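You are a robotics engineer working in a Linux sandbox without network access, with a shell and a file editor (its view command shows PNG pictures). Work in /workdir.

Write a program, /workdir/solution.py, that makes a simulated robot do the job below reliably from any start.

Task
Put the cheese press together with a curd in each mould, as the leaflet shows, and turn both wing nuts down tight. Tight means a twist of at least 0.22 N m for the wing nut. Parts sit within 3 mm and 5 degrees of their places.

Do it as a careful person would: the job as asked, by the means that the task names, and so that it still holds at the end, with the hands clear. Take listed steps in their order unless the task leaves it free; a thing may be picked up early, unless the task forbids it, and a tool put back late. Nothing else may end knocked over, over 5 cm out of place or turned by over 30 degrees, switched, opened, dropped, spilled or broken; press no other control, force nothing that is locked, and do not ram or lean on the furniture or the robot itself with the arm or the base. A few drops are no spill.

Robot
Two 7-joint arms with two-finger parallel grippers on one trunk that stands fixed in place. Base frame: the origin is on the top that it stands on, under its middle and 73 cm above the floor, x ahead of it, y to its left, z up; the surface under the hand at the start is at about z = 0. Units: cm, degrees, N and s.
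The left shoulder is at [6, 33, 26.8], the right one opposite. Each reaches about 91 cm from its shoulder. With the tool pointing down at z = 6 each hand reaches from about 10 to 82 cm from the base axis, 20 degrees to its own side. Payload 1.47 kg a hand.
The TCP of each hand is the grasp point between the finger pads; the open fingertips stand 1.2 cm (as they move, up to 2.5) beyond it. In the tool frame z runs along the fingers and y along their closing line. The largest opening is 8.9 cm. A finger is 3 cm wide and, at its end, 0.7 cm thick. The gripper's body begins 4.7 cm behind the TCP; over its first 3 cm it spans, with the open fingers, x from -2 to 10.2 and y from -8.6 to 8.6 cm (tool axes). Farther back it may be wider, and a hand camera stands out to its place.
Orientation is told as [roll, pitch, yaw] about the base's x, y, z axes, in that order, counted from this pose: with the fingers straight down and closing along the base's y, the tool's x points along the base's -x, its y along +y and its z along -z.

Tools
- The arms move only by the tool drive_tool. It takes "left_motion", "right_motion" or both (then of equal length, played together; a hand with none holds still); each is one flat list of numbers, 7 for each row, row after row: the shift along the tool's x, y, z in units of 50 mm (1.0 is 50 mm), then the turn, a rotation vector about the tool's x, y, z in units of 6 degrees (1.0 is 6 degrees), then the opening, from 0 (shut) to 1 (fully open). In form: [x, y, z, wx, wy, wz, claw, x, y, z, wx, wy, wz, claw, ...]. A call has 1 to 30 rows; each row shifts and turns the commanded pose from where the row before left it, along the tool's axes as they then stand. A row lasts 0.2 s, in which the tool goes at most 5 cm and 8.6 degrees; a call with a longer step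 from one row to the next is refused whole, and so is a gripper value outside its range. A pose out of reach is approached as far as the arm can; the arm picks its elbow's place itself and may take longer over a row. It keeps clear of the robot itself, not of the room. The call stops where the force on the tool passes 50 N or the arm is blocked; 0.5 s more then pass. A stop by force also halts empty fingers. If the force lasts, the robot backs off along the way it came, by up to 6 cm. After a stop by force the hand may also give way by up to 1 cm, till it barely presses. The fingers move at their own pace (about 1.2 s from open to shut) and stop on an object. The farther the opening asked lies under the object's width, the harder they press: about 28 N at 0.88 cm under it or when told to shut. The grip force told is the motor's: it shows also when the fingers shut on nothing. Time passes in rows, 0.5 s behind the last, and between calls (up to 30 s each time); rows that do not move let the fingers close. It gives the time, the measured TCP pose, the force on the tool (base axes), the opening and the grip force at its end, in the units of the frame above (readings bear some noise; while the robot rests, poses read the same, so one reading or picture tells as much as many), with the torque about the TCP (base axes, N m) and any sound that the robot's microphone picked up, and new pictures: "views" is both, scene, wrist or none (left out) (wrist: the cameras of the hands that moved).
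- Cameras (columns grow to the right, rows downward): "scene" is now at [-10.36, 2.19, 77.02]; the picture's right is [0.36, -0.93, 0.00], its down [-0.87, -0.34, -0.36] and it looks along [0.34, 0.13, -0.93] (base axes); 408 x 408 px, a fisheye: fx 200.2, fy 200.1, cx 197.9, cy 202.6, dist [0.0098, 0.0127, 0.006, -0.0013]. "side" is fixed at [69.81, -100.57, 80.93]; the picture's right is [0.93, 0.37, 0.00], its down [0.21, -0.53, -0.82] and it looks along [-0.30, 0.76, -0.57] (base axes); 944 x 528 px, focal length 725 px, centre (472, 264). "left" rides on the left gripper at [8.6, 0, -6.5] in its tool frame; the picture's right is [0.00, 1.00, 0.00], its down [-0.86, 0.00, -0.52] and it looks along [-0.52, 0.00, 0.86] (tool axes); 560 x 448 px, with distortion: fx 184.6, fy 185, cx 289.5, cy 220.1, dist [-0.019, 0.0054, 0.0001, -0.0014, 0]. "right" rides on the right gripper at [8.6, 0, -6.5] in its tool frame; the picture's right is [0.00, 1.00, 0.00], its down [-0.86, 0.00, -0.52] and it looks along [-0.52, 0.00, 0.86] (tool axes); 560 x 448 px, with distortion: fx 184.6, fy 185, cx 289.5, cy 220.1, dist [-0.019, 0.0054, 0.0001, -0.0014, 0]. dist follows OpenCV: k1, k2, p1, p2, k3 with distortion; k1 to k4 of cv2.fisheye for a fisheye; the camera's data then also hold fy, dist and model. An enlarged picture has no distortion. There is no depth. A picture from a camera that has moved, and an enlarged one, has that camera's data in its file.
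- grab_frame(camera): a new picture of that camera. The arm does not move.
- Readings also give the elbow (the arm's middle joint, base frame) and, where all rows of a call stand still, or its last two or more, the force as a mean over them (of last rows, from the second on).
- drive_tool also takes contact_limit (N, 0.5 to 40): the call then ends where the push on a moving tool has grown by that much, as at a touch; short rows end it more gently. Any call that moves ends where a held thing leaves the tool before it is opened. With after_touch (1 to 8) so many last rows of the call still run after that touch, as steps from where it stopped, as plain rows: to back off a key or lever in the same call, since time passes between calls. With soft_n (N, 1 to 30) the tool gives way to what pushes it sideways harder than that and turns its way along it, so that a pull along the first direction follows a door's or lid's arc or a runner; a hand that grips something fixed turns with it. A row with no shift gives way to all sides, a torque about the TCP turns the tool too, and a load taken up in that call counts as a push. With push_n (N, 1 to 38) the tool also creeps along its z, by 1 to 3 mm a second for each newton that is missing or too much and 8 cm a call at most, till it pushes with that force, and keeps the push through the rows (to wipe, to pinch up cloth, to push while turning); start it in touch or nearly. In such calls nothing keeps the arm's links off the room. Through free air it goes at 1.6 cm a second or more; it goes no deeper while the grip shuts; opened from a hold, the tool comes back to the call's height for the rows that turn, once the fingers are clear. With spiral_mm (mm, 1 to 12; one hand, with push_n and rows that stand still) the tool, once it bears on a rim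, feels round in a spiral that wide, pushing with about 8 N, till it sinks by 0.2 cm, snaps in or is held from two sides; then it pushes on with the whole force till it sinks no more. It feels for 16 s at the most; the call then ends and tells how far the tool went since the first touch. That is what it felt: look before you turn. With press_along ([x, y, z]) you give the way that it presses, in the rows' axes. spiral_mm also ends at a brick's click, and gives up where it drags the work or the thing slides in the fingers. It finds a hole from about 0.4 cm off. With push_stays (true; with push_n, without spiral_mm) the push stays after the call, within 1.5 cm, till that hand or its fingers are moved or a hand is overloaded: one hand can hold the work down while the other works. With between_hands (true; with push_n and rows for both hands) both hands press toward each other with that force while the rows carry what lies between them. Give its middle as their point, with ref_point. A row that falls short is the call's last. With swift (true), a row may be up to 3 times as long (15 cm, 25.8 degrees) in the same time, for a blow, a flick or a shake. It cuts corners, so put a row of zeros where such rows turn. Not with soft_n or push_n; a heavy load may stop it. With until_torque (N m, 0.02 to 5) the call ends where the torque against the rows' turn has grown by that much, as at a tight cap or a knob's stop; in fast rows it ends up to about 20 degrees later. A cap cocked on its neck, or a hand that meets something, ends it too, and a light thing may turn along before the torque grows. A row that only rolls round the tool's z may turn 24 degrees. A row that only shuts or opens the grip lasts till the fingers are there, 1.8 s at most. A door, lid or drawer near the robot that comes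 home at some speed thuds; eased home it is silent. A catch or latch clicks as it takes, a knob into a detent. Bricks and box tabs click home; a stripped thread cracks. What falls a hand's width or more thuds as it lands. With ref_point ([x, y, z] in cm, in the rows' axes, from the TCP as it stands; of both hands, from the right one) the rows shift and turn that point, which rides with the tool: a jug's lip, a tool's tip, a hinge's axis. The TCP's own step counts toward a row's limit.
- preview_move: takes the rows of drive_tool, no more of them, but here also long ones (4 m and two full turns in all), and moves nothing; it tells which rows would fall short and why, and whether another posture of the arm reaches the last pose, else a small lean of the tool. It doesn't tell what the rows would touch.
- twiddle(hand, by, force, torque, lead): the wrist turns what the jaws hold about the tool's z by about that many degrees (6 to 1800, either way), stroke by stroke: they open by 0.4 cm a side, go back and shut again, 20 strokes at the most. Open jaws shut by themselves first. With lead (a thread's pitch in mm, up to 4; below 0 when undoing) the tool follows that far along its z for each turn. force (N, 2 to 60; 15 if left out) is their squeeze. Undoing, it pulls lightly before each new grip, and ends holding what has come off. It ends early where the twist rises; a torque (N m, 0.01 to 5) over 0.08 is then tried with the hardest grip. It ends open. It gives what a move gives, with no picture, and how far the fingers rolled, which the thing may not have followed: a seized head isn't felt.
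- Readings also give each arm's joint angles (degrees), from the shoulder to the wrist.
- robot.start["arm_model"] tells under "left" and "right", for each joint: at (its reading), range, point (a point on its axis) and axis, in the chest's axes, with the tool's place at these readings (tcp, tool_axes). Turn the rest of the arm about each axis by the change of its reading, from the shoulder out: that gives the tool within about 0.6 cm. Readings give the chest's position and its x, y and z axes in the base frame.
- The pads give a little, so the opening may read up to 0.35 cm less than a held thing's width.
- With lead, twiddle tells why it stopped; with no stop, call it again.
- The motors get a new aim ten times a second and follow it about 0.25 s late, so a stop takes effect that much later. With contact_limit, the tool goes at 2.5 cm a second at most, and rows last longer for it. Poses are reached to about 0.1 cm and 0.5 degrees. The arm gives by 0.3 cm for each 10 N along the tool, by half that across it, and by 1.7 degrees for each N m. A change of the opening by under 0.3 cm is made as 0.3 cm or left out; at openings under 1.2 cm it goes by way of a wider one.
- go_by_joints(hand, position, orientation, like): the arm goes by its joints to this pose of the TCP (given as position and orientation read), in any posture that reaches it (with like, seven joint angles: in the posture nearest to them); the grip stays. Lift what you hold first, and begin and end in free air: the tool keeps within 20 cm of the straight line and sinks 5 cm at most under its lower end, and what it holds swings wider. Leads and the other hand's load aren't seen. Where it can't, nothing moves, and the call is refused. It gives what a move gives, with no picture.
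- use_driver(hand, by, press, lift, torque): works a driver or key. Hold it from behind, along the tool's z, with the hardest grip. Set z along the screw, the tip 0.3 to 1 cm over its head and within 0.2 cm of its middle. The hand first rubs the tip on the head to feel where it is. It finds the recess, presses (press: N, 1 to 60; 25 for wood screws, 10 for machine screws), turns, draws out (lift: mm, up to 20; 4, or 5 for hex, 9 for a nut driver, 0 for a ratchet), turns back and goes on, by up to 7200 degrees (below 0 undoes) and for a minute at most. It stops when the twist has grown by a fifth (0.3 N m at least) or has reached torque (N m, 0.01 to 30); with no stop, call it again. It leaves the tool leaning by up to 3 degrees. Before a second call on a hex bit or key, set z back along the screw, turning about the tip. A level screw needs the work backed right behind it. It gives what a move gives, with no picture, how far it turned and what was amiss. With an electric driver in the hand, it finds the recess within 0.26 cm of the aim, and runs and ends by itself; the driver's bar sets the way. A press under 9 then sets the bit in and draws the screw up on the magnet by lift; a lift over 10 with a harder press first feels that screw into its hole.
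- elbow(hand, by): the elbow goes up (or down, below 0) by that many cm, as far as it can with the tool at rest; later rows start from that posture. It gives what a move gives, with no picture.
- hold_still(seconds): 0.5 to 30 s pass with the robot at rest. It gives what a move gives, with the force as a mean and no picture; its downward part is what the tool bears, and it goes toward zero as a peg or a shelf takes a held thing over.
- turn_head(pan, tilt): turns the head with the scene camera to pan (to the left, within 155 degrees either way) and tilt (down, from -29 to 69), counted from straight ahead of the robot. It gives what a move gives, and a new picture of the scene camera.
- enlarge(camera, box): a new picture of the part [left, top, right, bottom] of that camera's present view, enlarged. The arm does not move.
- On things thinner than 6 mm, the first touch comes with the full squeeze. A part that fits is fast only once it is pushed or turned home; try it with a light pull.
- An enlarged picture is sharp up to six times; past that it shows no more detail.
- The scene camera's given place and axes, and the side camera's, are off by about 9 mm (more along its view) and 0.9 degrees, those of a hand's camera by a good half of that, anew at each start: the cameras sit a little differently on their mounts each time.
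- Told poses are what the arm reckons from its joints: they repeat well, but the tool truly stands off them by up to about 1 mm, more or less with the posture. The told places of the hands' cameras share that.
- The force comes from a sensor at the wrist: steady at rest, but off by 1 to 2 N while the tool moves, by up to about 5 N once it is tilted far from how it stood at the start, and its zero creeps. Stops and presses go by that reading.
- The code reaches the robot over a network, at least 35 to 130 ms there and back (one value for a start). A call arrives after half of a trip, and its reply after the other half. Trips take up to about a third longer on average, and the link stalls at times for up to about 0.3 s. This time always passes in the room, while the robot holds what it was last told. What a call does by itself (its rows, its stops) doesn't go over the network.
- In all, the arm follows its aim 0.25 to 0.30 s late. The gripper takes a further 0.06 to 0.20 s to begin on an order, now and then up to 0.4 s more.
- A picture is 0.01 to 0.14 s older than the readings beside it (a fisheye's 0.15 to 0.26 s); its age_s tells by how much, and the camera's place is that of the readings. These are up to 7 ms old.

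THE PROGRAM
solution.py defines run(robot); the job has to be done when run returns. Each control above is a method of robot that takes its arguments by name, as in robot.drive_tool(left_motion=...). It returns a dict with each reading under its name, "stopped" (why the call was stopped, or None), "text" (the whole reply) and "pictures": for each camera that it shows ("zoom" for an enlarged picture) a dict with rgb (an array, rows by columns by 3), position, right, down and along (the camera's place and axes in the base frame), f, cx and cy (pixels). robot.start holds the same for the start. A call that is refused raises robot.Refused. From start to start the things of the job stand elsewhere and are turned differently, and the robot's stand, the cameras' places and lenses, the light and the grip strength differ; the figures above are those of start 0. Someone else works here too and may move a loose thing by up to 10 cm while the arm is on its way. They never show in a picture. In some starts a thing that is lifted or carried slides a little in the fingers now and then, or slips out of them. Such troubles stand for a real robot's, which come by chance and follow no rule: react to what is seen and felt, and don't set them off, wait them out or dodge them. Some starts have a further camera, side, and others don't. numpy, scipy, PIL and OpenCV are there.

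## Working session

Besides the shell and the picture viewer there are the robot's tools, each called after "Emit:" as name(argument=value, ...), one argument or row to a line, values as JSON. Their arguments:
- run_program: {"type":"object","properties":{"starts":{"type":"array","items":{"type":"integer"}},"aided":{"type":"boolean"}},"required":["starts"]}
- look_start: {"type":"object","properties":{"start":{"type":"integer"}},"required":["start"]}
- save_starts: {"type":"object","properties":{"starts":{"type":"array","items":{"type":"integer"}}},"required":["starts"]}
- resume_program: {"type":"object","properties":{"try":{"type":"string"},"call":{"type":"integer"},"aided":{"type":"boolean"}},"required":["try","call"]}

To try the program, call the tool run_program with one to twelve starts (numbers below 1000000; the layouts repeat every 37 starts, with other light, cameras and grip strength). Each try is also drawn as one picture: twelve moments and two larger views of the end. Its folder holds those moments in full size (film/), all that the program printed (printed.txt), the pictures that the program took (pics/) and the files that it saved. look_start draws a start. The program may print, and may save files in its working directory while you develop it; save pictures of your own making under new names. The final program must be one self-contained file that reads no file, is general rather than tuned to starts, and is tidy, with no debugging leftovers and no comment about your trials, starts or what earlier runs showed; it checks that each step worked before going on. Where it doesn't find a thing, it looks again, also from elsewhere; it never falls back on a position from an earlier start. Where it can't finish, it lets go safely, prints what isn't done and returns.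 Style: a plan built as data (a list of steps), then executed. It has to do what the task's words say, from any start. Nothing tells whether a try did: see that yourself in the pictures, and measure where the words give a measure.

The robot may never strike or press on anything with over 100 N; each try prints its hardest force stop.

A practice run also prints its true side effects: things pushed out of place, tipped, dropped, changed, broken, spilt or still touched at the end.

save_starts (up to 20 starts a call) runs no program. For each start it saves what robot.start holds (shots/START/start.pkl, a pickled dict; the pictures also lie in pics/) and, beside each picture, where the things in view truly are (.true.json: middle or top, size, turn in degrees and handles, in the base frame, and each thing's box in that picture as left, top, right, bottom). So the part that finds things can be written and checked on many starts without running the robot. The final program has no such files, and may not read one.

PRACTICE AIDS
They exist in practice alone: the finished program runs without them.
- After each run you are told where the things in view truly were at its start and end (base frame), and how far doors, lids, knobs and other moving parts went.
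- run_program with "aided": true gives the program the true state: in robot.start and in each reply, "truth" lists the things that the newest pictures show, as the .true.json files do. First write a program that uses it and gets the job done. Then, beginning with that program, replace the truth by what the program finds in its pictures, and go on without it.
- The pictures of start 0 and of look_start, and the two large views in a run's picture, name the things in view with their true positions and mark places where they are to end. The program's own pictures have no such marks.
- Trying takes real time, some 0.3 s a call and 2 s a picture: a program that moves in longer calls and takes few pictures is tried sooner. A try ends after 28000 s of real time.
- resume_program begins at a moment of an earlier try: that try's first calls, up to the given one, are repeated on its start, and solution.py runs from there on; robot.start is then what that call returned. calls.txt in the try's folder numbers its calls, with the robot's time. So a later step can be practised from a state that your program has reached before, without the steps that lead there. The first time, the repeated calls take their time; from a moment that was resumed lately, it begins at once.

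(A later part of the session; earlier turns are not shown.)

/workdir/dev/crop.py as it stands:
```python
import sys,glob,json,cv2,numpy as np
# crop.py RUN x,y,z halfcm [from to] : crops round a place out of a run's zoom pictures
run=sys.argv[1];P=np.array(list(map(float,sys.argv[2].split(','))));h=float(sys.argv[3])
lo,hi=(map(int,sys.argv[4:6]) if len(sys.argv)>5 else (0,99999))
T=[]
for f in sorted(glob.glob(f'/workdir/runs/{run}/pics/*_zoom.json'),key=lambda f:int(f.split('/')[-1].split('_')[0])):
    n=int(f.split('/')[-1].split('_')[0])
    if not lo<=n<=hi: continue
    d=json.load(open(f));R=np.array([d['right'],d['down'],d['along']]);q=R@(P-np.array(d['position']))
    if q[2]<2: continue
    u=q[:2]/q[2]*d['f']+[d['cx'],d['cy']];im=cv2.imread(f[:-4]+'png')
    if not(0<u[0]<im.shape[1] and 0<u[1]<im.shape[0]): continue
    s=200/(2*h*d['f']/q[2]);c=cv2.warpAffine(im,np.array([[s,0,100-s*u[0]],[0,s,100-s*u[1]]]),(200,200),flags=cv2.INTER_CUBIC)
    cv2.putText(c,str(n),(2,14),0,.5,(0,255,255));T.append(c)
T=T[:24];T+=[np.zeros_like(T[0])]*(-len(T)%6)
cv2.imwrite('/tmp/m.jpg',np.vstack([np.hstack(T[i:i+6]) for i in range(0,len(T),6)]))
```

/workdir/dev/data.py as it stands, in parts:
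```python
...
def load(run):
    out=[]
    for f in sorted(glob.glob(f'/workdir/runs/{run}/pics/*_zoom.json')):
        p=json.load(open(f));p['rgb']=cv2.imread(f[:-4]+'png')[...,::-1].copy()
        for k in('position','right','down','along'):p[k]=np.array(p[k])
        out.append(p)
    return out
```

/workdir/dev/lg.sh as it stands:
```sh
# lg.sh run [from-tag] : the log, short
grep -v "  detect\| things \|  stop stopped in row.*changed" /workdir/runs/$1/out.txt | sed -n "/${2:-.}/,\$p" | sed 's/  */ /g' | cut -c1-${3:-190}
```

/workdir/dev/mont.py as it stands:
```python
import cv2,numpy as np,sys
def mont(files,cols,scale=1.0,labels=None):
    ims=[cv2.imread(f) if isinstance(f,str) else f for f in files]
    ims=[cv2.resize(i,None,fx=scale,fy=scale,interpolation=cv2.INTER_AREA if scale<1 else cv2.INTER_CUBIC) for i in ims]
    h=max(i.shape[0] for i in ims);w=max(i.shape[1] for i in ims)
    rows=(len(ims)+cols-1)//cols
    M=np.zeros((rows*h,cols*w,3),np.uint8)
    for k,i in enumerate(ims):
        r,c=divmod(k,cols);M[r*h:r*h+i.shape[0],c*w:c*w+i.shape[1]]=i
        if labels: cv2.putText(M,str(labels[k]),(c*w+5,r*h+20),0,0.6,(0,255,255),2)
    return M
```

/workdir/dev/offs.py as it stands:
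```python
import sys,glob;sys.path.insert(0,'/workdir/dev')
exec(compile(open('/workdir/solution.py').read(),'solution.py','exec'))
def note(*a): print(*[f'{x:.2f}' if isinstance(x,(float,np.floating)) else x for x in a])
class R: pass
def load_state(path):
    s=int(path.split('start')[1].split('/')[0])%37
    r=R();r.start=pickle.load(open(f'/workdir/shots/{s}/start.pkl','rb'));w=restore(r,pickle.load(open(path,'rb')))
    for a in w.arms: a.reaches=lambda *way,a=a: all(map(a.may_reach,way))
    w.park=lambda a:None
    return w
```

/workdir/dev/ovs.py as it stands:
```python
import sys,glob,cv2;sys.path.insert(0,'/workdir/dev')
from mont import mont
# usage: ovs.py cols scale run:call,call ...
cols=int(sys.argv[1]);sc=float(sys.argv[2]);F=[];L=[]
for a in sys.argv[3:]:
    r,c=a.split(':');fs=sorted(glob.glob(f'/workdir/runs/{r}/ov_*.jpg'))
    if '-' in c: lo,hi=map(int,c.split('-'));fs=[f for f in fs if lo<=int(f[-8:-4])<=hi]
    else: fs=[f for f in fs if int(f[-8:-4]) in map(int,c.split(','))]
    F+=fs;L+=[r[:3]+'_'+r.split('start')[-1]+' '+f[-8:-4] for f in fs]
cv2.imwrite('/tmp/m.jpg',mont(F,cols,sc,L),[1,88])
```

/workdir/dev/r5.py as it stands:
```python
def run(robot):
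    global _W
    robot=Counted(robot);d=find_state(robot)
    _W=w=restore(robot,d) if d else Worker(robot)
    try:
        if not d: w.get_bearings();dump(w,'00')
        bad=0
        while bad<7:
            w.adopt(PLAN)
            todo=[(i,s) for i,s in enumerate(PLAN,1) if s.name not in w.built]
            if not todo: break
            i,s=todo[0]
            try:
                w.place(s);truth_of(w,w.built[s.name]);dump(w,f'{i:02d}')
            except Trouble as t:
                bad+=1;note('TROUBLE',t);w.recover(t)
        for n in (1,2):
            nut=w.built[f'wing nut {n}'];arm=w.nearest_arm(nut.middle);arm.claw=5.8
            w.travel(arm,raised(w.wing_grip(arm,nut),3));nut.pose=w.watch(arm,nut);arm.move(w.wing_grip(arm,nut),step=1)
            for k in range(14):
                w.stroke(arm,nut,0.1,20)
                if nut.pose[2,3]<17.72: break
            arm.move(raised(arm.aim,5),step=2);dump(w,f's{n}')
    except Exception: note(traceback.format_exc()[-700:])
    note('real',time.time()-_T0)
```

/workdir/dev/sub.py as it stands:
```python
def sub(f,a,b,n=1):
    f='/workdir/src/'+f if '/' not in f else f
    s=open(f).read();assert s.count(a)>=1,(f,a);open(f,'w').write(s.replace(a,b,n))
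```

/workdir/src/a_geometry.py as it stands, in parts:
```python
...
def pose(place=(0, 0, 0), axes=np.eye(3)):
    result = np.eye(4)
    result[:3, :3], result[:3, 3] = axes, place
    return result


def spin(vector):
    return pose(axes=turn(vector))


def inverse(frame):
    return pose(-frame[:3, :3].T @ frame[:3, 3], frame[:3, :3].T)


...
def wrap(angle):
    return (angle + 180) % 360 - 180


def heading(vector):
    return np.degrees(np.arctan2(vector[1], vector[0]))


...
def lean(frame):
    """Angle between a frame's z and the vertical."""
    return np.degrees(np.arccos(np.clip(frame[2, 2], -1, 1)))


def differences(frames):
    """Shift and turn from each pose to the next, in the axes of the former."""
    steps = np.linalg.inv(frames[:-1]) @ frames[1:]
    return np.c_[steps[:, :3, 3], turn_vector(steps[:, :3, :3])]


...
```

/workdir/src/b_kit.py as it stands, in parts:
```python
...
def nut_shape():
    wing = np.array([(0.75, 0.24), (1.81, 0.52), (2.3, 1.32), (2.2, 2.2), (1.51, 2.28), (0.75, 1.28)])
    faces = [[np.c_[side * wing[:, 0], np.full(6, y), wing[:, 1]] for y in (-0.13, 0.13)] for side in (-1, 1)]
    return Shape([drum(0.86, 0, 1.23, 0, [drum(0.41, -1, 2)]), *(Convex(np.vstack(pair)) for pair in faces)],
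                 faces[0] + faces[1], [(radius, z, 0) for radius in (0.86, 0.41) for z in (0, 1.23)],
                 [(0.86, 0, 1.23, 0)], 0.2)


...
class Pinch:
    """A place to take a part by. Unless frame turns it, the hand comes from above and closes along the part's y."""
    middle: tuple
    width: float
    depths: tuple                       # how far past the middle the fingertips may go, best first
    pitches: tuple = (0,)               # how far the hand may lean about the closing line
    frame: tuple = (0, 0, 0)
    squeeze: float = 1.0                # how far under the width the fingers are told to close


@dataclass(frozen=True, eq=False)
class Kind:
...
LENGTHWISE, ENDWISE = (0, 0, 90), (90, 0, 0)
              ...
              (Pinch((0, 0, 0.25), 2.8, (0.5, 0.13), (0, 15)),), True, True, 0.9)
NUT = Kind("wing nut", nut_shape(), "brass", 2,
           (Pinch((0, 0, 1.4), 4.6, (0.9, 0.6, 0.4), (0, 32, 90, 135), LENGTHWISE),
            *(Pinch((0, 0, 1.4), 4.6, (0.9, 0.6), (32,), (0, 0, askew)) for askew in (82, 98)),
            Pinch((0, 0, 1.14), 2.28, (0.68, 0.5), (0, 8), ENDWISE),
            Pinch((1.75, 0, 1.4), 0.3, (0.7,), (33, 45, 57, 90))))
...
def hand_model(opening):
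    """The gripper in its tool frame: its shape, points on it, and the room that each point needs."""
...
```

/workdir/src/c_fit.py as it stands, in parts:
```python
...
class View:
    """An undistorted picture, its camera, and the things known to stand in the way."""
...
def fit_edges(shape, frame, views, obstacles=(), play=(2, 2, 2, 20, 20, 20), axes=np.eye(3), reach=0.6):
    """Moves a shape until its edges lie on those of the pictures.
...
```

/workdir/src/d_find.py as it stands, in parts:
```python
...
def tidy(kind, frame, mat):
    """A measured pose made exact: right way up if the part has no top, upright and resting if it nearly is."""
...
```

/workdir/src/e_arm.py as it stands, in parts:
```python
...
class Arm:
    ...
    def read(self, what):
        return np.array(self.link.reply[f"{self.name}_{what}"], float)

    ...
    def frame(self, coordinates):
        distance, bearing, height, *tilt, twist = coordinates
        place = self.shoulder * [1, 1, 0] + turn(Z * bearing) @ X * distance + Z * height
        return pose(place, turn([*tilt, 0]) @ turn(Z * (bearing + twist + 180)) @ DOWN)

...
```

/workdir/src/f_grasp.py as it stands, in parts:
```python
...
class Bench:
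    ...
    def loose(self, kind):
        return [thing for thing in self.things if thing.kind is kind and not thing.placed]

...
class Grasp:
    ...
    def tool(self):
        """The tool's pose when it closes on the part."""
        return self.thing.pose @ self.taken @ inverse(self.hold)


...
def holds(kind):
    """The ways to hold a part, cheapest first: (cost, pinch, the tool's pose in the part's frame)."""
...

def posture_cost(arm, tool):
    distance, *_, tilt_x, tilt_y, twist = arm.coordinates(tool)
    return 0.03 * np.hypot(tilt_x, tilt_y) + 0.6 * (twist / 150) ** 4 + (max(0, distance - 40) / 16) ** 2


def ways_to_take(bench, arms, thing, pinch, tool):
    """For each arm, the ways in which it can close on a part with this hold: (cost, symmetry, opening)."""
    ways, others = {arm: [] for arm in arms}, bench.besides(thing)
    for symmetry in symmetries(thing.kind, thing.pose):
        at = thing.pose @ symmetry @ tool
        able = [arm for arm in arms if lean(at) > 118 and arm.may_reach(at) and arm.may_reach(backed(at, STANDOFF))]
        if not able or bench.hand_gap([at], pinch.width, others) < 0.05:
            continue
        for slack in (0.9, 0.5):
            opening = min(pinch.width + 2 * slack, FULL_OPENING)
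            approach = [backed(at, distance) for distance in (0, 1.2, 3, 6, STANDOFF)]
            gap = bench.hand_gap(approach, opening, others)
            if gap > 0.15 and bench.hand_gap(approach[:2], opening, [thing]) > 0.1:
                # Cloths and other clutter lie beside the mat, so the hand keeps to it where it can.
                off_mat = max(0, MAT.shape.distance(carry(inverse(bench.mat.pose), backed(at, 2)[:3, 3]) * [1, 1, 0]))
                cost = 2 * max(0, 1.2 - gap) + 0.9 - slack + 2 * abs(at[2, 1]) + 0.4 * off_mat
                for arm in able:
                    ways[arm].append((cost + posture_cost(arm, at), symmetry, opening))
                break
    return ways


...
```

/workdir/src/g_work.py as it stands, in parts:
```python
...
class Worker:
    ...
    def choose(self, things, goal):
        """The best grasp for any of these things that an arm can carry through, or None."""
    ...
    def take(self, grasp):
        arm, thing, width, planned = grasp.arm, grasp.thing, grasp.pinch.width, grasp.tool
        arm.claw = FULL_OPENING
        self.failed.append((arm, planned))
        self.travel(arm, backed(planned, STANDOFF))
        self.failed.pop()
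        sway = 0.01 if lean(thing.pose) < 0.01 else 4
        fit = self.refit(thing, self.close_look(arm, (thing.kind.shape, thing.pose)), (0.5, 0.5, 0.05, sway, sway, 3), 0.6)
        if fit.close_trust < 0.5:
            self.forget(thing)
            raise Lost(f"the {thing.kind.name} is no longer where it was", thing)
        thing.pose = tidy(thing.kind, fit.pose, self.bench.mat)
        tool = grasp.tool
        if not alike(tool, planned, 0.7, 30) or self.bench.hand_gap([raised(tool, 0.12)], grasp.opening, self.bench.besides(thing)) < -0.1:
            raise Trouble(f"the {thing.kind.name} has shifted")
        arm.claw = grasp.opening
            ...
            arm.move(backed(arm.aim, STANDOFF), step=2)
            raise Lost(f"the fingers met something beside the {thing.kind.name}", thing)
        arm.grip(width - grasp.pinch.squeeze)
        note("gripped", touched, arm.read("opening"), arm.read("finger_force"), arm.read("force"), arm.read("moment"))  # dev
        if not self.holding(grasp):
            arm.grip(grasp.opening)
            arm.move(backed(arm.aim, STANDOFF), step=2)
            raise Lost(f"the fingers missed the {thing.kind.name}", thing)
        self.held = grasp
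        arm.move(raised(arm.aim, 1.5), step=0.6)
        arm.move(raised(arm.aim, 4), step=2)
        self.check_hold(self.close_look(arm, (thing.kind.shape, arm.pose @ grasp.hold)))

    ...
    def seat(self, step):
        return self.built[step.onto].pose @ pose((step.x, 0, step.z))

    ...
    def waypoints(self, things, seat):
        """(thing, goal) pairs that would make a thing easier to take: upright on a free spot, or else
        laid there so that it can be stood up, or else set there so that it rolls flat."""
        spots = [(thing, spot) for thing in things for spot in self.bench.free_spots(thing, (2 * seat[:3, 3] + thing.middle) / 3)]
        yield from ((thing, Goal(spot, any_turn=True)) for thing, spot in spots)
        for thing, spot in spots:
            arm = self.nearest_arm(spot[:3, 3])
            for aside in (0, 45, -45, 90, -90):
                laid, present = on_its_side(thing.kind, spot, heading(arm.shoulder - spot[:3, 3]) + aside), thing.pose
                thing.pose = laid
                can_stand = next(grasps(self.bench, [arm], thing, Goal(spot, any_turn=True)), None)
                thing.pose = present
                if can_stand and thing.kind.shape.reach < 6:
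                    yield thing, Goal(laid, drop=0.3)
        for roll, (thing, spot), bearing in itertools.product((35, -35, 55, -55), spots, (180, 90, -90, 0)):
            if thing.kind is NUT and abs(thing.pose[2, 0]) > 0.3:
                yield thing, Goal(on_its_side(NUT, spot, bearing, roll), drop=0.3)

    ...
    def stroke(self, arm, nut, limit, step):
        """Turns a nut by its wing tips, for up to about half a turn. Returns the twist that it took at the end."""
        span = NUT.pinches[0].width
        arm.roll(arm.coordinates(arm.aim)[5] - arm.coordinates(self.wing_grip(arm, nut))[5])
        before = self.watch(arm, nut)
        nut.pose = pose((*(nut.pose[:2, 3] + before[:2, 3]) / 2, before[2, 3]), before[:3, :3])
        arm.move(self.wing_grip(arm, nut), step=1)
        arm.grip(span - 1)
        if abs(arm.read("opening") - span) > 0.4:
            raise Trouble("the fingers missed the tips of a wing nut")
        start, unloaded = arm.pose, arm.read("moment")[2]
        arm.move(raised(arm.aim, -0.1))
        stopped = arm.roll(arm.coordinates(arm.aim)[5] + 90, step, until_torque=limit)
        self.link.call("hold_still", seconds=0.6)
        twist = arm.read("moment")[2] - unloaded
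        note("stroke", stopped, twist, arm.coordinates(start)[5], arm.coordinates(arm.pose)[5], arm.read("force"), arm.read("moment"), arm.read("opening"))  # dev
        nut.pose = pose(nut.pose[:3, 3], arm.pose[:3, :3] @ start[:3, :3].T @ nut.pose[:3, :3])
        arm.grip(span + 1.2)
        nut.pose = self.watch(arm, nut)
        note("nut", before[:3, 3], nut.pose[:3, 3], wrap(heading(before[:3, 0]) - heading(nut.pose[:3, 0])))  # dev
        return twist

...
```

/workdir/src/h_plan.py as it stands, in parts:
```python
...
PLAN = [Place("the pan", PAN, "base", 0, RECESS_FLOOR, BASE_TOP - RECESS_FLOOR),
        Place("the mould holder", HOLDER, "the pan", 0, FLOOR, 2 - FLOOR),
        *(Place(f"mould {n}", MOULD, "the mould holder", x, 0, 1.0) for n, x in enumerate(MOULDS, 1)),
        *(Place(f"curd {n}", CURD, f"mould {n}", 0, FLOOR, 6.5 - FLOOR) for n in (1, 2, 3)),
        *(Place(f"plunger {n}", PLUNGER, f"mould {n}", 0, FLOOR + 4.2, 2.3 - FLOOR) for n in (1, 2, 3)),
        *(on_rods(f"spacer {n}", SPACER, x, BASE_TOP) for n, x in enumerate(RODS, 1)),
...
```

Emit:
resume_program(
  try="014_start0",
  call=409,
)

```text
start 0: the program ran to its end; ended at 842 s after 148 calls; force stops 0; side effects: none; picture: runs/022_start0/film.png
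truly, at the start (base frame, cm): blue whey pan middle [26.0, 34.5, 2.0], turned -90.0 degrees; mould holder middle [38.8, 34.5, 2.7], turned -90.0 degrees; cheese mould middle [15.6, -9.0, 3.3], turned 92.0 degrees; curd round middle [31.7, -17.9, 3.1], turned 167.0 degrees; wooden plunger middle [39.7, -20.2, 4.6], turned -93.0 degrees; cheese mould middle [24.3, -23.2, 4.3], turned -91.0 degrees; curd round middle [33.2, -26.5, 3.1], turned -90.0 degrees; wooden plunger middle [41.5, -26.5, 4.6], turned -90.0 degrees; cheese mould middle [20.6, -35.1, 4.3], turned -96.0 degrees; curd round middle [33.2, -35.0, 3.1], turned -90.0 degrees; wooden plunger middle [53.9, -33.9, 4.1], turned 77.0 degrees; pale guide bar middle [23.5, 4.0, 1.7], turned -90.0 degrees; dark press bar middle [48.6, -3.7, 1.9], turned 82.0 degrees; red spacer middle [50.4, 33.4, 5.0], turned -134.0 degrees; thick washer middle [48.0, 43.0, 2.1], turned -90.0 degrees; red spacer middle [48.0, 25.5, 5.0], turned -90.0 degrees
truly, at the end (base frame, cm): blue whey pan middle [35.4, 3.9, 4.1], turned -90.0 degrees; mould holder middle [35.3, 3.8, 5.2], turned -90.0 degrees; cheese mould middle [35.4, 3.8, 6.7], turned 97.0 degrees; wooden plunger middle [35.5, 3.8, 11.7], turned -91.0 degrees; cheese mould middle [35.3, -2.9, 6.7], turned -84.0 degrees; wooden plunger middle [35.4, -2.9, 11.7], turned -92.0 degrees; cheese mould middle [35.5, 10.4, 6.7], turned -84.0 degrees; wooden plunger middle [35.6, 10.4, 11.7], turned 75.0 degrees; pale guide bar middle [35.5, 3.9, 12.3], turned -90.0 degrees; dark press bar middle [35.6, 4.0, 16.2], turned 90.0 degrees; red spacer middle [35.5, -10.3, 7.6], turned -143.0 degrees; thick washer middle [35.5, 18.1, 17.3], turned -88.0 degrees; red spacer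 middle [35.6, 18.2, 7.6], turned -81.0 degrees; thick washer middle [35.6, -10.2, 17.3], turned -97.0 degrees; wing nut middle [35.8, 34.0, 1.9], turned -43.0 degrees; wing nut middle [47.0, -39.8, 1.6], turned 55.0 degrees
```

```bash
cd /workdir; bash dev/lg.sh 022_start0 . 170 | grep -v "refit wing nut\| stop \|recheck"
```

```text
 0.0 #0 resume 0.10 17
 618.2 #412 grasp right wing nut 7.87 [42.83 5.97 3.72 56.42 8.85 93.63] [ 28.71 21.11 3.52 -22.58 -22.68 114.03] [-0.21 0. 3.11] 6.40 0.45
 625.2 #415 TROUBLE the wing nut has shifted
 627.0 #417 grasp right wing nut 7.94 [42.37 7.96 3.87 -0.13 -5.89 2.35] [ 29.7 17.49 3.83 3.65 7.12 -44.62] [ 0. -1.14 1.99] 4.08 0.00
 638.8 #423 gripped False 2.27 25.3 [-0.8 0.1 -0.1] [ 0.01 -0.12 -0.02]
 641.1 #426 hold 0 0 0 [-0.04 0.05 -0.02 -0.03 -0.3 -0.4 ] 0.90 0.99 60 2.27 24.8
 644.4 #429 hold 0 0 0 [ 0.02 0. -0.02 -0.02 0.24 -0.49] 0.95 0.99 60 2.27 24.4
 648.1 #431 lower True 0.00 [-0.9 0.1 -0.9] [ 0. -0.11 -0.02]
 651.7 #435 grasp right wing nut 10.08 [ 28.65 16.15 3.58 51.62 -26.45 46.72] [ 71.04 63.98 3.35 22.58 22.68 -108.85] [-0.21 0. 2.91] 6.40 0.60
 656.6 #438 TROUBLE the wing nut has shifted
 665.6 #442 grasp left wing nut 9.84 [ 63.65 -63.44 3.86 2.08 6.12 35.35] [ 29.76 -1.43 3.83 -5.83 -5.48 -45.38] [-0. -1.14 1.99] 4.08 0.00
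 681.7 #449 gripped False 2.27 25.4 [0.1 2.5 6.8] [ 0.15 -0.2 0.05]
 684.2 #452 hold 0 0 0 [-0.15 0.08 -0.05 0.09 -1.09 -1.18] 0.91 0.99 60 2.27 24.9
 690.6 #455 hold 0 0 0 [-0.01 0. -0.01 -0.01 -0.11 -0.52] 0.93 0.99 60 2.27 25.0
 694.4 #457 lower True -0.04 [-0.5 -0.1 1.7] [0.02 0.09 0.01]
 698.1 #461 grasp left wing nut 7.17 [ 29.11 -3.49 3.58 39.7 -42.28 46.69] [31.63 2.73 3.35 -8.35 30.89 12.41] [-0.21 0. 2.91] 6.40 0.60
 705.7 #464 TROUBLE the wing nut has shifted
 707.5 #466 grasp left wing nut 7.83 [ 29.89 -0.68 3.87 -4.98 -3.2 -44.31] [ 30.16 1.65 3.83 5.45 5.85 -44.63] [ 0. -1.14 1.99] 4.08 0.00
 720.7 #472 gripped False 2.24 25.8 [0.2 0. 0.3] [0.03 0.03 0.01]
 723.8 #475 hold 0 0 0 [ 0.04 0.06 -0.03 -0.08 -0.42 -0.17] 0.92 0.99 59 2.24 26.1
 725.3 #478 hold 0 0 0 [ 0.01 0. -0.01 -0.1 0.01 -0.14] 0.94 0.99 60 2.24 26.1
 729.0 #480 lower True -0.00 [-1. -0.6 0.8] [ 0.07 -0.04 -0.01]
 732.5 #484 grasp left wing nut 7.21 [ 29.11 0.33 3.58 42.43 -39.54 46.69] [31.68 1.92 3.35 -0.07 32. -1.79] [-0.21 0. 2.91] 6.40 0.60
 738.9 #487 TROUBLE the wing nut has shifted
 740.7 #489 grasp left wing nut 8.47 [ 30.47 1.91 3.86 3.73 5.44 134.1 ] [ 29.76 2.4 3.83 -5.45 -5.85 134.62] [0. 1.14 1.99] 4.08 0.00
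 753.9 #495 gripped False 2.27 26.7 [-0.1 0.1 -0.6] [ 0.04 -0.02 0. ]
 756.2 #498 hold 0 0 0 [-0.02 0.04 -0.04 -0.04 -0.29 0.32] 0.94 0.99 61 2.27 26.6
 757.8 #501 hold 0 0 0 [ 0.01 0. -0.02 -0.02 0.04 0.2 ] 0.95 0.99 59 2.27 26.1
 761.8 #503 lower True -0.06 [-1.4 0.1 2.2] [0.04 0.05 0.01]
 765.5 #507 grasp left wing nut 7.21 [ 29.11 0.33 3.58 42.43 -39.54 46.69] [31.68 1.92 3.35 -0.07 32. -1.79] [-0.21 0. 2.91] 6.40 0.60
 772.3 #510 TROUBLE the wing nut has shifted
 774.1 #512 grasp left wing nut 8.47 [ 30.46 1.4 3.86 3.66 5.33 134.28] [ 29.76 2.4 3.83 -5.45 -5.85 134.62] [0. 1.14 1.99] 4.08 0.00
 787.7 #518 gripped False 2.27 26.5 [-0.7 -0.4 0.3] [0.02 0. 0. ]
 790.1 #521 hold 0 0 0 [ 0.15 0.04 0.01 -0.06 -0.01 -0.2 ] 0.92 0.99 61 2.27 26.7
 791.6 #524 hold 0 0 0 [ 0.01 0.01 -0.02 -0.07 0.06 -0.14] 0.93 0.99 61 2.27 26.5
 795.5 #526 lower True -0.00 [-0.7 -0.2 2.9] [0.03 0.09 0. ]
 799.2 #530 grasp left wing nut 7.21 [ 29.11 0.33 3.58 42.43 -39.54 46.69] [31.68 1.92 3.35 -0.07 32. -1.79] [-0.21 0. 2.91] 6.40 0.60
 806.0 #533 TROUBLE the wing nut has shifted
 807.8 #535 grasp left wing nut 8.48 [ 30.47 1.23 3.86 3.96 5.38 134.52] [ 29.76 2.4 3.83 -5.45 -5.85 134.62] [0. 1.14 1.99] 4.08 0.00
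 821.4 #541 gripped False 2.27 27.3 [-0.3 -0.1 -0.8] [ 0.07 -0.01 -0.01]
 824.0 #544 hold 0 0 0 [ 0.05 0.04 -0.02 -0.15 -0.5 0.19] 0.93 0.99 62 2.27 27.4
 825.5 #547 hold 0 0 0 [ 0.01 0. -0.02 -0.14 0.05 0.08] 0.94 0.99 62 2.27 27.3
 829.4 #549 lower True 0.03 [-1.9 0.6 4.5] [ 0.07 0.16 -0.01]
 833.1 #553 grasp left wing nut 7.21 [ 29.11 0.33 3.58 42.43 -39.54 46.69] [31.68 1.92 3.35 -0.07 32. -1.79] [-0.21 0. 2.91] 6.40 0.60
 840.0 #556 TROUBLE the wing nut has shifted
 841.9 #557 Traceback (most recent call last):
 File "solution.py", line 1710, in run
 nut=w.built[f'wing nut {n}'];arm=w.nearest_arm(nut.middle);arm.claw=5.8
 ~~~~~~~^^^^^^^^^^^^^^^^^
KeyError: 'wing nut 1'

 841.9 #557 real 383.39
```

```bash
cd /workdir; grep "refit wing" runs/022_start0/out.txt | sed 's/  */ /g'; python3 dev/ovs.py 4 0.55 022_start0:415,420,438,464,469,487,510,556
```

```text
 625.2 #415 refit wing nut [-0.23 -0.01 -0.1 -0.16 1.01 13.22] 0.91 0.97 97
 632.1 #420 refit wing nut [ 0.05 0. 0.13 0.98 -1.56 3.43] 0.94 0.99 75
 656.6 #438 refit wing nut [ -0.13 0.03 -0.15 0.93 1.04 -14.39] 0.92 0.98 97
 675.1 #446 refit wing nut [ 0.11 0.04 0.18 0.15 -1.92 -0.08] 0.92 0.99 72
 705.7 #464 refit wing nut [ 0.3 0.03 -0.32 1.04 -1.89 13.8 ] 0.93 0.89 98
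 714.1 #469 refit wing nut [-0.02 -0.01 0.19 -0.9 1.42 3.52] 0.93 0.99 75
 738.9 #487 refit wing nut [ -0.2 0.03 -0.29 0.96 1.09 -14.52] 0.91 0.90 98
 747.2 #492 refit wing nut [ 0.13 0.03 0.14 -0.23 -1.3 -2.91] 0.92 0.99 75
 772.3 #510 refit wing nut [ -0.38 0.03 -0.08 0.93 1.41 -14.38] 0.91 0.90 97
 781.0 #515 refit wing nut [ 0.17 0.03 0.13 -0.44 -1.47 -3.13] 0.92 0.99 75
 806.0 #533 refit wing nut [ -0.45 0.03 -0.03 0.75 1.33 -14.63] 0.91 0.89 97
 814.8 #538 refit wing nut [ 0.13 0.02 0.15 -0.5 -1.2 -2.94] 0.92 0.99 75
 840.0 #556 refit wing nut [ 0.12 0.04 -0.04 1. -1.38 13.84] 0.92 0.89 98
```

View /tmp/m.jpg

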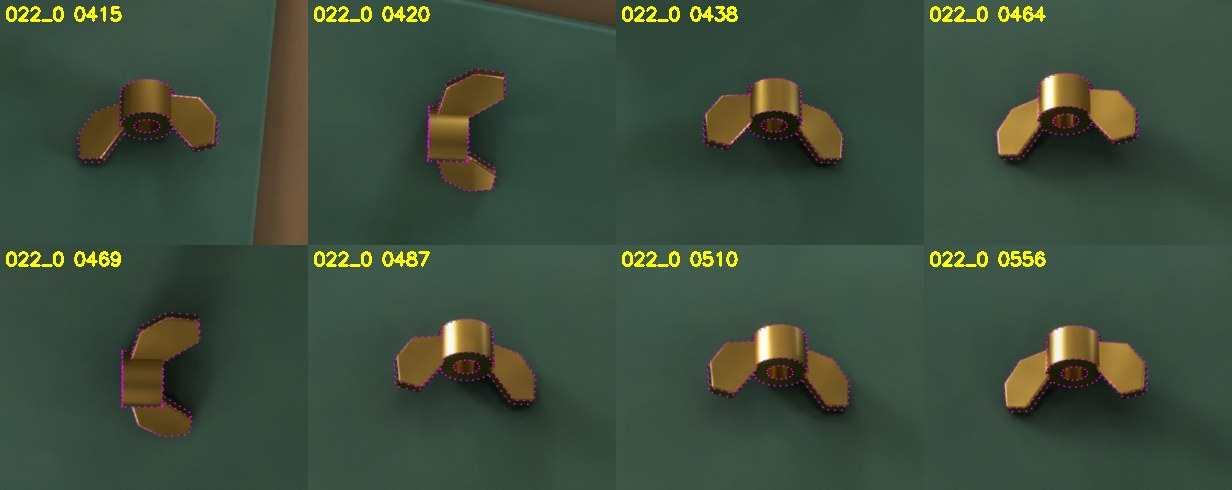

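```bash
cd /workdir; cat > /tmp/t.py <<'E'
exec(open('/workdir/dev/offs.py').read())
import json
def SHOW(*a):pass
w=load_state('/workdir/runs/014_start0/state_17.pkl');arm=w.arms[1]
def view(run,n):
    d=json.load(open(f'/workdir/runs/{run}/pics/{n}_zoom.json'));d['rgb']=cv2.imread(f'/workdir/runs/{run}/pics/{n}_zoom.png')[...,::-1].copy()
    return View(d,arm.correction,-1)
H=[h for h in holds(NUT) if np.allclose(inverse(h[2])[:3,3],[-0.21,0,3.11],atol=0.02)]
for n in (461,467):
    v=view('016_start0',n);v.hand=[(hand_model(4.6)[0],v.tool,0.12)]
    for h in H[:1]+H[-1:]:
      for a in(-12,0,12):
        g=v.tool@inverse(h[2])
        f=fit_edges(NUT.shape,g@spin(Z*a),[v],play=(.3,.3,.3,15,15,15),reach=.4)
        print(n,a,differences(np.array([g,f.pose]))[0],round(f.support,2))
E
python3 /tmp/t.py; python3 - <<'E'
import cv2,numpy as np
cv2.imwrite('/tmp/m.jpg',np.hstack([cv2.imread(f'/workdir/runs/016_start0/pics/{n}_zoom.png') for n in (461,467)]))
E
```

```text
461 -12 [  0.   0.   0.   0.  -0. -12.] 0.0
461 0 [ 0.  0.  0. -0. -0.  0.] 0.0
461 12 [ 0.  0.  0. -0. -0. 12.] 0.0
461 -12 [ -0.   0.   0.   0.   0. -12.] 0.0
461 0 [-0.  0.  0. -0.  0. -0.] 0.0
461 12 [-0.  0.  0. -0.  0. 12.] 0.0
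467 -12 [-0.12  0.13  0.05 -0.23  4.13 11.61] 0.94
467 0 [-0.12  0.11  0.05 -0.24  4.21 12.39] 0.93
467 12 [-0.12  0.09  0.05 -0.32  4.37 13.11] 0.94
467 -12 [ 0.12 -0.12  0.05  0.28 -4.19 11.86] 0.95
467 0 [ 0.12 -0.1   0.05  0.35 -4.27 12.65] 0.94
467 12 [ 0.12 -0.09  0.05  0.33 -4.34 13.19] 0.95
```

View /tmp/m.jpg

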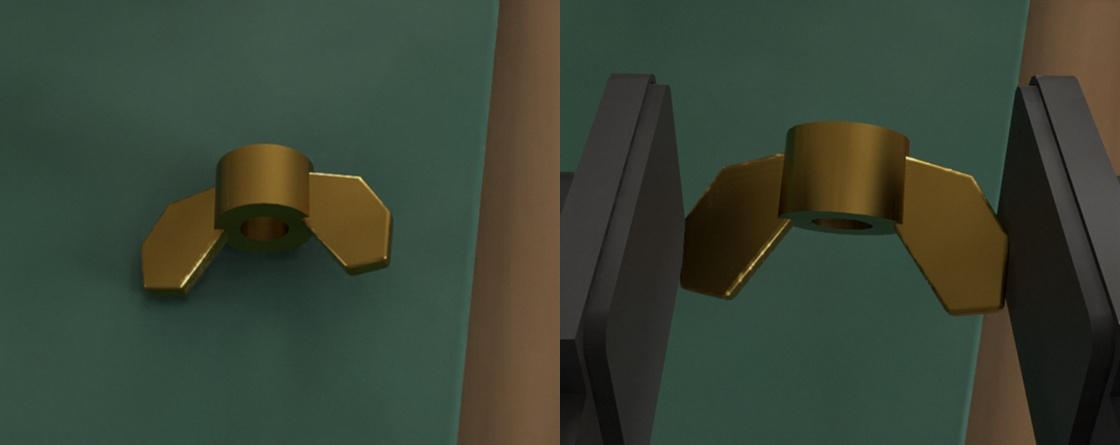

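```bash
cd /workdir; python3 - <<'E'
exec(open('dev/sub.py').read())
s=open('src/b_kit.py').read()
a=s.index('NUT = Kind(');b=s.index('PARTS = ')
s=s[:a]+'''WING_TIPS = Pinch((0, 0, 1.4), 4.6, (0.9, 0.6), (0, 135), LENGTHWISE)
NUT = Kind("wing nut", nut_shape(), "brass", 2,
           (WING_TIPS, Pinch((0, 0, 1.65), 4.6, (0.62, 0.55, 0.4), (32,), LENGTHWISE, askew=21),
            Pinch((0, 0, 1.14), 2.28, (0.72, 0.55), (0,), ENDWISE, askew=21),
            Pinch((1.75, 0, 1.4), 0.3, (0.7,), (33, 45, 57, 90))))
'''+s[b:]
open('src/b_kit.py','w').write(s)
sub('b_kit.py','''told to close

''','''told to close
    askew: float = 0.0                  # how far a lying part may be rolled out of line with the fingers

''')
f='f_grasp.py'
sub(f,'''        return self.thing.pose @ self.taken @ inverse(self.hold)''','''        return self.thing.pose @ unrolling(self.thing.pose, self.pinch) @ self.taken @ inverse(self.hold)''')
sub(f,'''def posture_cost''','''def unrolling(frame, pinch):
    """The turn about its z that makes a lying part's x level, as far as the pinch lets the hand ignore it."""
    roll = wrap(2 * heading((frame[2, 1], frame[2, 0]))) / 2 if 45 < lean(frame) < 135 else 0
    return spin(-Z * np.clip(roll, -pinch.askew, pinch.askew))


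def posture_cost''')
sub(f,'''        at = thing.pose @ symmetry @ tool
        able = [arm for arm in arms if lean(at) > 118''','''        at = thing.pose @ unrolling(thing.pose, pinch) @ symmetry @ tool
        able = [arm for arm in arms if lean(at) > 118''')
g='g_work.py'
sub(g,'''        self.held = grasp
''','''        rolled = inverse(unrolling(thing.pose, grasp.pinch))
        self.held, grasp.hold, grasp.put = grasp, grasp.hold @ rolled, grasp.put @ rolled
''')
sub(g,'''< 0.01 else 4''','''< 0.01 else 9''')
sub(g,'(0.5, 0.5, 0.05, sway, sway, 3), 0.6)','(0.5, 0.5, 0.05, sway, sway, 5), 0.6)')
sub(g,'(2 * seat[:3, 3] + thing.middle) / 3','(seat[:3, 3] + 2 * thing.middle) / 3')
sub(g,'span = NUT.pinches[0].width','span = WING_TIPS.width')
E
bash dev/build.sh dev/r5.py; cat > /tmp/t.py <<'E'
exec(open('/workdir/dev/offs.py').read())
w=load_state('/workdir/runs/014_start0/state_17.pkl')
n=w.bench.loose(NUT)[0];p0=n.pose.copy();seat=w.seat(PLAN[-2])
for roll in (0,17,-17,45):
    n.pose=tidy(NUT,p0@spin(Z*roll),w.bench.mat)
    print(roll,(n.pose@unrolling(n.pose,NUT.pinches[1]))[2,:3],n.middle)
    if roll==45: n.pose[2,3]+=0.9
    t=time.time()
    for k,(th,goal) in enumerate(w.waypoints([n],seat)):
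        g=w.choose([th],goal)
        if g: print(k,goal.pose[:3,3],lean(goal.pose),time.time()-t);break
E
python3 /tmp/t.py
```

```text
0 [0.   1.   0.02] [ 48.4  -27.21   1.88]
grasp right wing nut 8.77 [42.85  5.88  3.61 56.37  9.2  93.39] [ 34.83  17.15   3.59 -22.68  22.58  27.98] [-0.08  0.    3.1 ] 6.40 0.30
0 [ 38.07 -23.94   1.  ] 4.461733181176626e-05 1.3879492282867432
17 [0.   1.   0.02] [ 48.4  -27.21   1.88]
grasp right wing nut 8.87 [42.85  5.88  3.61 56.37  9.2  93.39] [ 33.35  12.84   3.59  30.89   8.35 -87.71] [-0.08  0.    3.1 ] 6.40 0.30
0 [ 38.07 -23.94   1.  ] 4.461733181176626e-05 1.2373058795928955
-17 [0.   1.   0.02] [ 48.4  -27.21   1.88]
grasp right wing nut 8.56 [42.85  5.88  3.61 56.37  9.2  93.39] [35.04 15.74  3.59 -8.35 30.89 -0.61] [-0.08  0.    3.1 ] 6.40 0.30
0 [ 38.07 -23.94   1.  ] 4.461733181176626e-05 1.1184039115905762
45 [0.42 0.91 0.02] [ 48.4  -27.21   1.88]
grasp right wing nut 14.09 [  44.94    5.98    4.93   41.99   41.36 -106.21] [ 31.32  19.69   3.64 -22.41 -39.02 -49.55] [0.25 0.   3.98] 2.10 0.30
0 [ 38.07 -23.94   1.  ] 4.461733181176626e-05 0.7564868927001953
```

Emit:
resume_program(
  try="014_start0",
  call=409,
)

```text
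start 0: the program ran to its end; ended at 911 s after 202 calls; force stops 0; side effects: none; picture: runs/023_start0/film.png
truly, at the start (base frame, cm): blue whey pan middle [26.0, 34.5, 2.0], turned -90.0 degrees; mould holder middle [38.8, 34.5, 2.7], turned -90.0 degrees; cheese mould middle [15.6, -9.0, 3.3], turned 92.0 degrees; curd round middle [31.7, -17.9, 3.1], turned 167.0 degrees; wooden plunger middle [39.7, -20.2, 4.6], turned -93.0 degrees; cheese mould middle [24.3, -23.2, 4.3], turned -91.0 degrees; curd round middle [33.2, -26.5, 3.1], turned -90.0 degrees; wooden plunger middle [41.5, -26.5, 4.6], turned -90.0 degrees; cheese mould middle [20.6, -35.1, 4.3], turned -96.0 degrees; curd round middle [33.2, -35.0, 3.1], turned -90.0 degrees; wooden plunger middle [53.9, -33.9, 4.1], turned 77.0 degrees; pale guide bar middle [23.5, 4.0, 1.7], turned -90.0 degrees; dark press bar middle [48.6, -3.7, 1.9], turned 82.0 degrees; red spacer middle [50.4, 33.4, 5.0], turned -134.0 degrees; thick washer middle [48.0, 43.0, 2.1], turned -90.0 degrees; red spacer middle [48.0, 25.5, 5.0], turned -90.0 degrees
truly, at the end (base frame, cm): blue whey pan middle [35.2, 3.8, 4.1], turned -90.0 degrees; mould holder middle [35.2, 3.8, 5.2], turned -90.0 degrees; cheese mould middle [35.3, 3.7, 6.7], turned 98.0 degrees; wooden plunger middle [35.3, 3.8, 11.7], turned -91.0 degrees; cheese mould middle [35.2, -2.9, 6.7], turned -84.0 degrees; wooden plunger middle [35.3, -2.9, 11.7], turned -91.0 degrees; cheese mould middle [35.3, 10.4, 6.7], turned -83.0 degrees; wooden plunger middle [35.4, 10.4, 11.7], turned 76.0 degrees; pale guide bar middle [35.4, 3.9, 12.3], turned -90.0 degrees; dark press bar middle [35.4, 4.0, 16.2], turned 91.0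 degrees; red spacer middle [35.5, -10.3, 7.6], turned -143.0 degrees; thick washer middle [35.3, 18.1, 17.3], turned -88.0 degrees; red spacer middle [35.3, 18.2, 7.6], turned -81.0 degrees; thick washer middle [35.5, -10.2, 17.3], turned -97.0 degrees; wing nut middle [35.3, 18.2, 18.9], turned -27.0 degrees; wing nut middle [43.5, -31.1, 1.8], turned -53.0 degrees
```

```bash
cd /workdir; bash dev/lg.sh 023_start0 . 170 | grep -v "refit wing nut\| stop \|recheck"
```

```text
 0.0 #0 resume 0.10 17
 618.7 #412 grasp right wing nut 8.77 [42.85 5.88 3.61 56.37 9.2 93.39] [ 34.83 17.15 3.59 -22.68 22.58 27.98] [-0.08 0. 3.1 ] 6.40 0.30
 632.9 #418 gripped False 4.49 24.6 [-1. 0.4 -0.9] [ 0.18 -0.06 -0.16]
 635.3 #421 hold 0 0 0 [-0.21 0.04 -0.05 0.08 0.09 -0.43] 0.95 0.96 74 4.49 24.1
 639.0 #424 hold 0 0 0 [-0.04 -0.01 0.04 0.04 0.03 -0.36] 0.94 0.96 74 4.49 23.9
 642.2 #426 lower False 0.07 [-0.7 0.1 -0.1] [-0.04 0. 0.03]
 645.8 #430 grasp right wing nut 1.61 [33.33 15.78 3.82 -0. 0. 45.46] [ 59.19 59.99 21.17 0. -0. -60.02] [0. 0. 2.82] 6.40 0.00
 649.6 #433 refit base [ 0.04 -0.01 -0. 0. 0. 0.01] 0.94 0.57 14
 660.3 #439 gripped False 4.56 23.8 [-1.1 0.3 -0.2] [-0.04 -0.11 -0.02]
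 662.6 #442 hold 0 0 0 [ 0.05 0.03 0.01 -0.03 -1.19 0.12] 0.95 0.98 97 4.56 23.6
 666.8 #445 hold 0 0 0 [ 0.01 -0. -0.01 0.04 -0.2 -0.11] 0.92 0.99 97 4.56 23.6
 666.8 #445 refit base [ 0. -0.01 0. 0. 0. 0.01] 0.92 0.50 7
 670.6 #447 lower True 1.17 [-0.9 -0.3 0.9] [-0.01 -0.1 -0.01]
 677.5 #448 spiral [ 0.35 0.03 -1.16] stopped in row 2 (right hand): it sank and bears again, or is held from two sides; the commanded pose is now the measured one
 678.5 #449 lower False 0.01 [-1.6 -1.9 4.6] [-0.02 -0.05 -0.01]
 682.5 #453 truth [35.63 18.21 19.49] []
 682.5 #453 ===== 18
 682.5 #454 grasp right wing nut 4.54 [41.06 -7.66 3.67 -0.65 -1.71 76.97] [ 36.22 4.86 3.63 0. 0. -45. ] [ 0. -1.14 1.77] 4.08 0.00
 687.7 #457 TROUBLE the wing nut is no longer where it was
 701.2 #471 grasp right wing nut 6.14 [ 41.53 -10.06 3.33 21.35 0.04 74.65] [ 38.21 4.62 3.63 0. 0. -45. ] [ 0. -1.14 1.77] 4.08 0.00
 716.2 #477 gripped False 2.27 26.6 [-0.8 -0.2 -0.1] [ 0.05 -0.11 -0.06]
 718.6 #480 hold 0 0 0 [-0.03 0.04 -0.05 -0.18 0.12 0.04] 0.96 0.97 53 2.27 27.3
 722.4 #483 hold 0 0 0 [ 0.02 -0. -0.02 -0.19 0.08 0.01] 0.95 0.99 53 2.27 26.6
 726.5 #485 lower True 0.12 [-0.8 0.2 0.8] [ 0.02 -0.07 -0.01]
 730.1 #489 grasp right wing nut 8.02 [ 37.16 2.97 3.6 44.18 -37.58 46.64] [ 35.98 13.79 3.65 -27.75 15.94 46.34] [-0.08 0. 3.17] 6.40 0.30
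 741.5 #495 gripped False 4.45 23.4 [-0.1 -0.6 3. ] [ 0.15 -0.11 -0.1 ]
 742.4 #496 TROUBLE the right hand did not get there: stopped in row 3 (right hand): the held thing left the tool; the commanded pose is now the measured one
 758.4 #510 TROUBLE no hand can take a wing nut
 766.1 #511 TROUBLE no hand can take a wing nut
 771.8 #512 TROUBLE no hand can take a wing nut
 777.5 #513 TROUBLE no hand can take a wing nut
 783.1 #514 TROUBLE no hand can take a wing nut
 803.8 #527 stroke False 0.01 26.84 -90.03 [-0.7 5.9 2.4] [0.08 0.01 0.03] 4.56
 805.4 #529 nut [35.55 18.2 18.32] [35.34 18.21 18.26] 116.58
 816.0 #536 stroke False 0.04 90.35 -90.76 [3.8 4.4 0.8] [ 0.09 -0.03 0.04] 4.56
 817.6 #538 nut [35.52 18.28 18.24] [35.36 18.16 18.19] -178.73
 827.9 #545 stroke False 0.03 89.09 -90.83 [5.7 6.9 2.1] [ 0.1 -0.01 0.02] 4.56
 829.5 #547 nut [35.5 18.28 18.17] [35.33 18.19 18.13] 179.67
 839.0 #554 stroke False 0.02 89.87 -90.40 [5. 3.8 1.8] [0.05 0.02 0.04] 4.56
 840.4 #556 nut [35.51 18.29 18.12] [35.34 18.18 18.07] -179.81
 850.2 #563 stroke False 0.04 90.20 -90.79 [5.4 3.3 0. ] [ 0.06 -0.06 0.05] 4.56
 851.6 #565 nut [35.5 18.28 18.08] [35.3 18.18 17.99] -178.96
 861.1 #572 stroke False 0.04 89.35 -90.68 [ 5.8 2.5 -0.2] [0.06 0. 0.05] 4.56
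 862.7 #574 nut [35.49 18.3 18. ] [35.27 18.21 17.93] -179.97
 873.0 #581 stroke False 0.03 90.19 -90.35 [4. 3.8 1.5] [ 0.04 -0.06 0.03] 4.56
 874.6 #583 nut [35.45 18.28 17.94] [35.27 18.18 17.86] -179.29
 884.7 #590 stroke False 0.02 90.26 -90.75 [ 6. 4.2 -0.3] [0.08 0.01 0.04] 4.56
 886.3 #592 nut [35.44 18.29 17.88] [35.21 18.19 17.8 ] -178.87
 896.2 #599 stroke False 0.04 89.25 -90.69 [4.9 3.5 0. ] [0.1 0. 0.05] 4.56
 897.9 #601 nut [35.38 18.28 17.8 ] [35.19 18.2 17.75] 179.99
 907.9 #608 stroke False 0.04 89.43 -90.62 [ 5.3 4.4 -0.3] [ 0.01 -0.11 0.05] 4.56
 909.5 #610 nut [35.34 18.27 17.71] [35.14 18.2 17.68] 179.99
 910.9 #611 ===== s1
 910.9 #611 Traceback (most recent call last):
 File "solution.py", line 1718, in run
 nut=w.built[f'wing nut {n}'];arm=w.nearest_arm(nut.middle);arm.claw=5.8
 ~~~~~~~^^^^^^^^^^^^^^^^^
KeyError: 'wing nut 2'

 910.9 #611 real 547.69
```

```bash
cd /workdir; sed -n '/#489 grasp/,/#511/p' runs/023_start0/out.txt | sed 's/  */ /g' | cut -c1-220; python3 dev/ovs.py 4 0.55 023_start0:433,445,474,480,483,492; cp /tmp/m.jpg /tmp/m1.jpg; python3 dev/crop.py 023_start0 43.5,-31.1,1.8 4 540 600; python3 -c "
import cv2,numpy as np
a,b=cv2.imread('/tmp/m1.jpg'),cv2.imread('/tmp/m.jpg');w=max(a.shape[1],b.shape[1])
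cv2.imwrite('/tmp/m.jpg',np.vstack([np.pad(x,((0,0),(0,w-x.shape[1]),(0,0))) for x in(a,b)]))"
```

```text
 730.1 #489 grasp right wing nut 8.02 [ 37.16 2.97 3.6 44.18 -37.58 46.64] [ 35.98 13.79 3.65 -27.75 15.94 46.34] [-0.08 0. 3.17] 6.40 0.30
 734.3 #492 refit wing nut [-0.02 0.03 -0.19 0.88 -0.56 -4.09] 0.90 0.94 98
 741.5 #495 gripped False 4.45 23.4 [-0.1 -0.6 3. ] [ 0.15 -0.11 -0.1 ]
 741.5 #496 stop stopped in row 3 (right hand): the held thing left the tool; the comma
 742.4 #496 TROUBLE the right hand did not get there: stopped in row 3 (right hand): the held thing left the tool; the commanded pose is now the measured one
 758.4 #510 recheck spacer True 0.84 0.99 66
 758.4 #510 recheck washer True 0.94 0.99 79
 758.4 #510 detect wing nut (0.78 m1.34 n379 [ 44 -30 2] 121) (0.78 m1.27 n379 [ 44 -30 2] 122) (0.40 m1.23 n360 [ 43 -30 1] 30) (0.50 m1.21 n329 [ 44 -30 2] 55)
 758.4 #510 things [('wing nut', [43.5, -31.1, 1.8], 122)]
 758.4 #510 TROUBLE no hand can take a wing nut
 766.1 #511 TROUBLE no hand can take a wing nut
```

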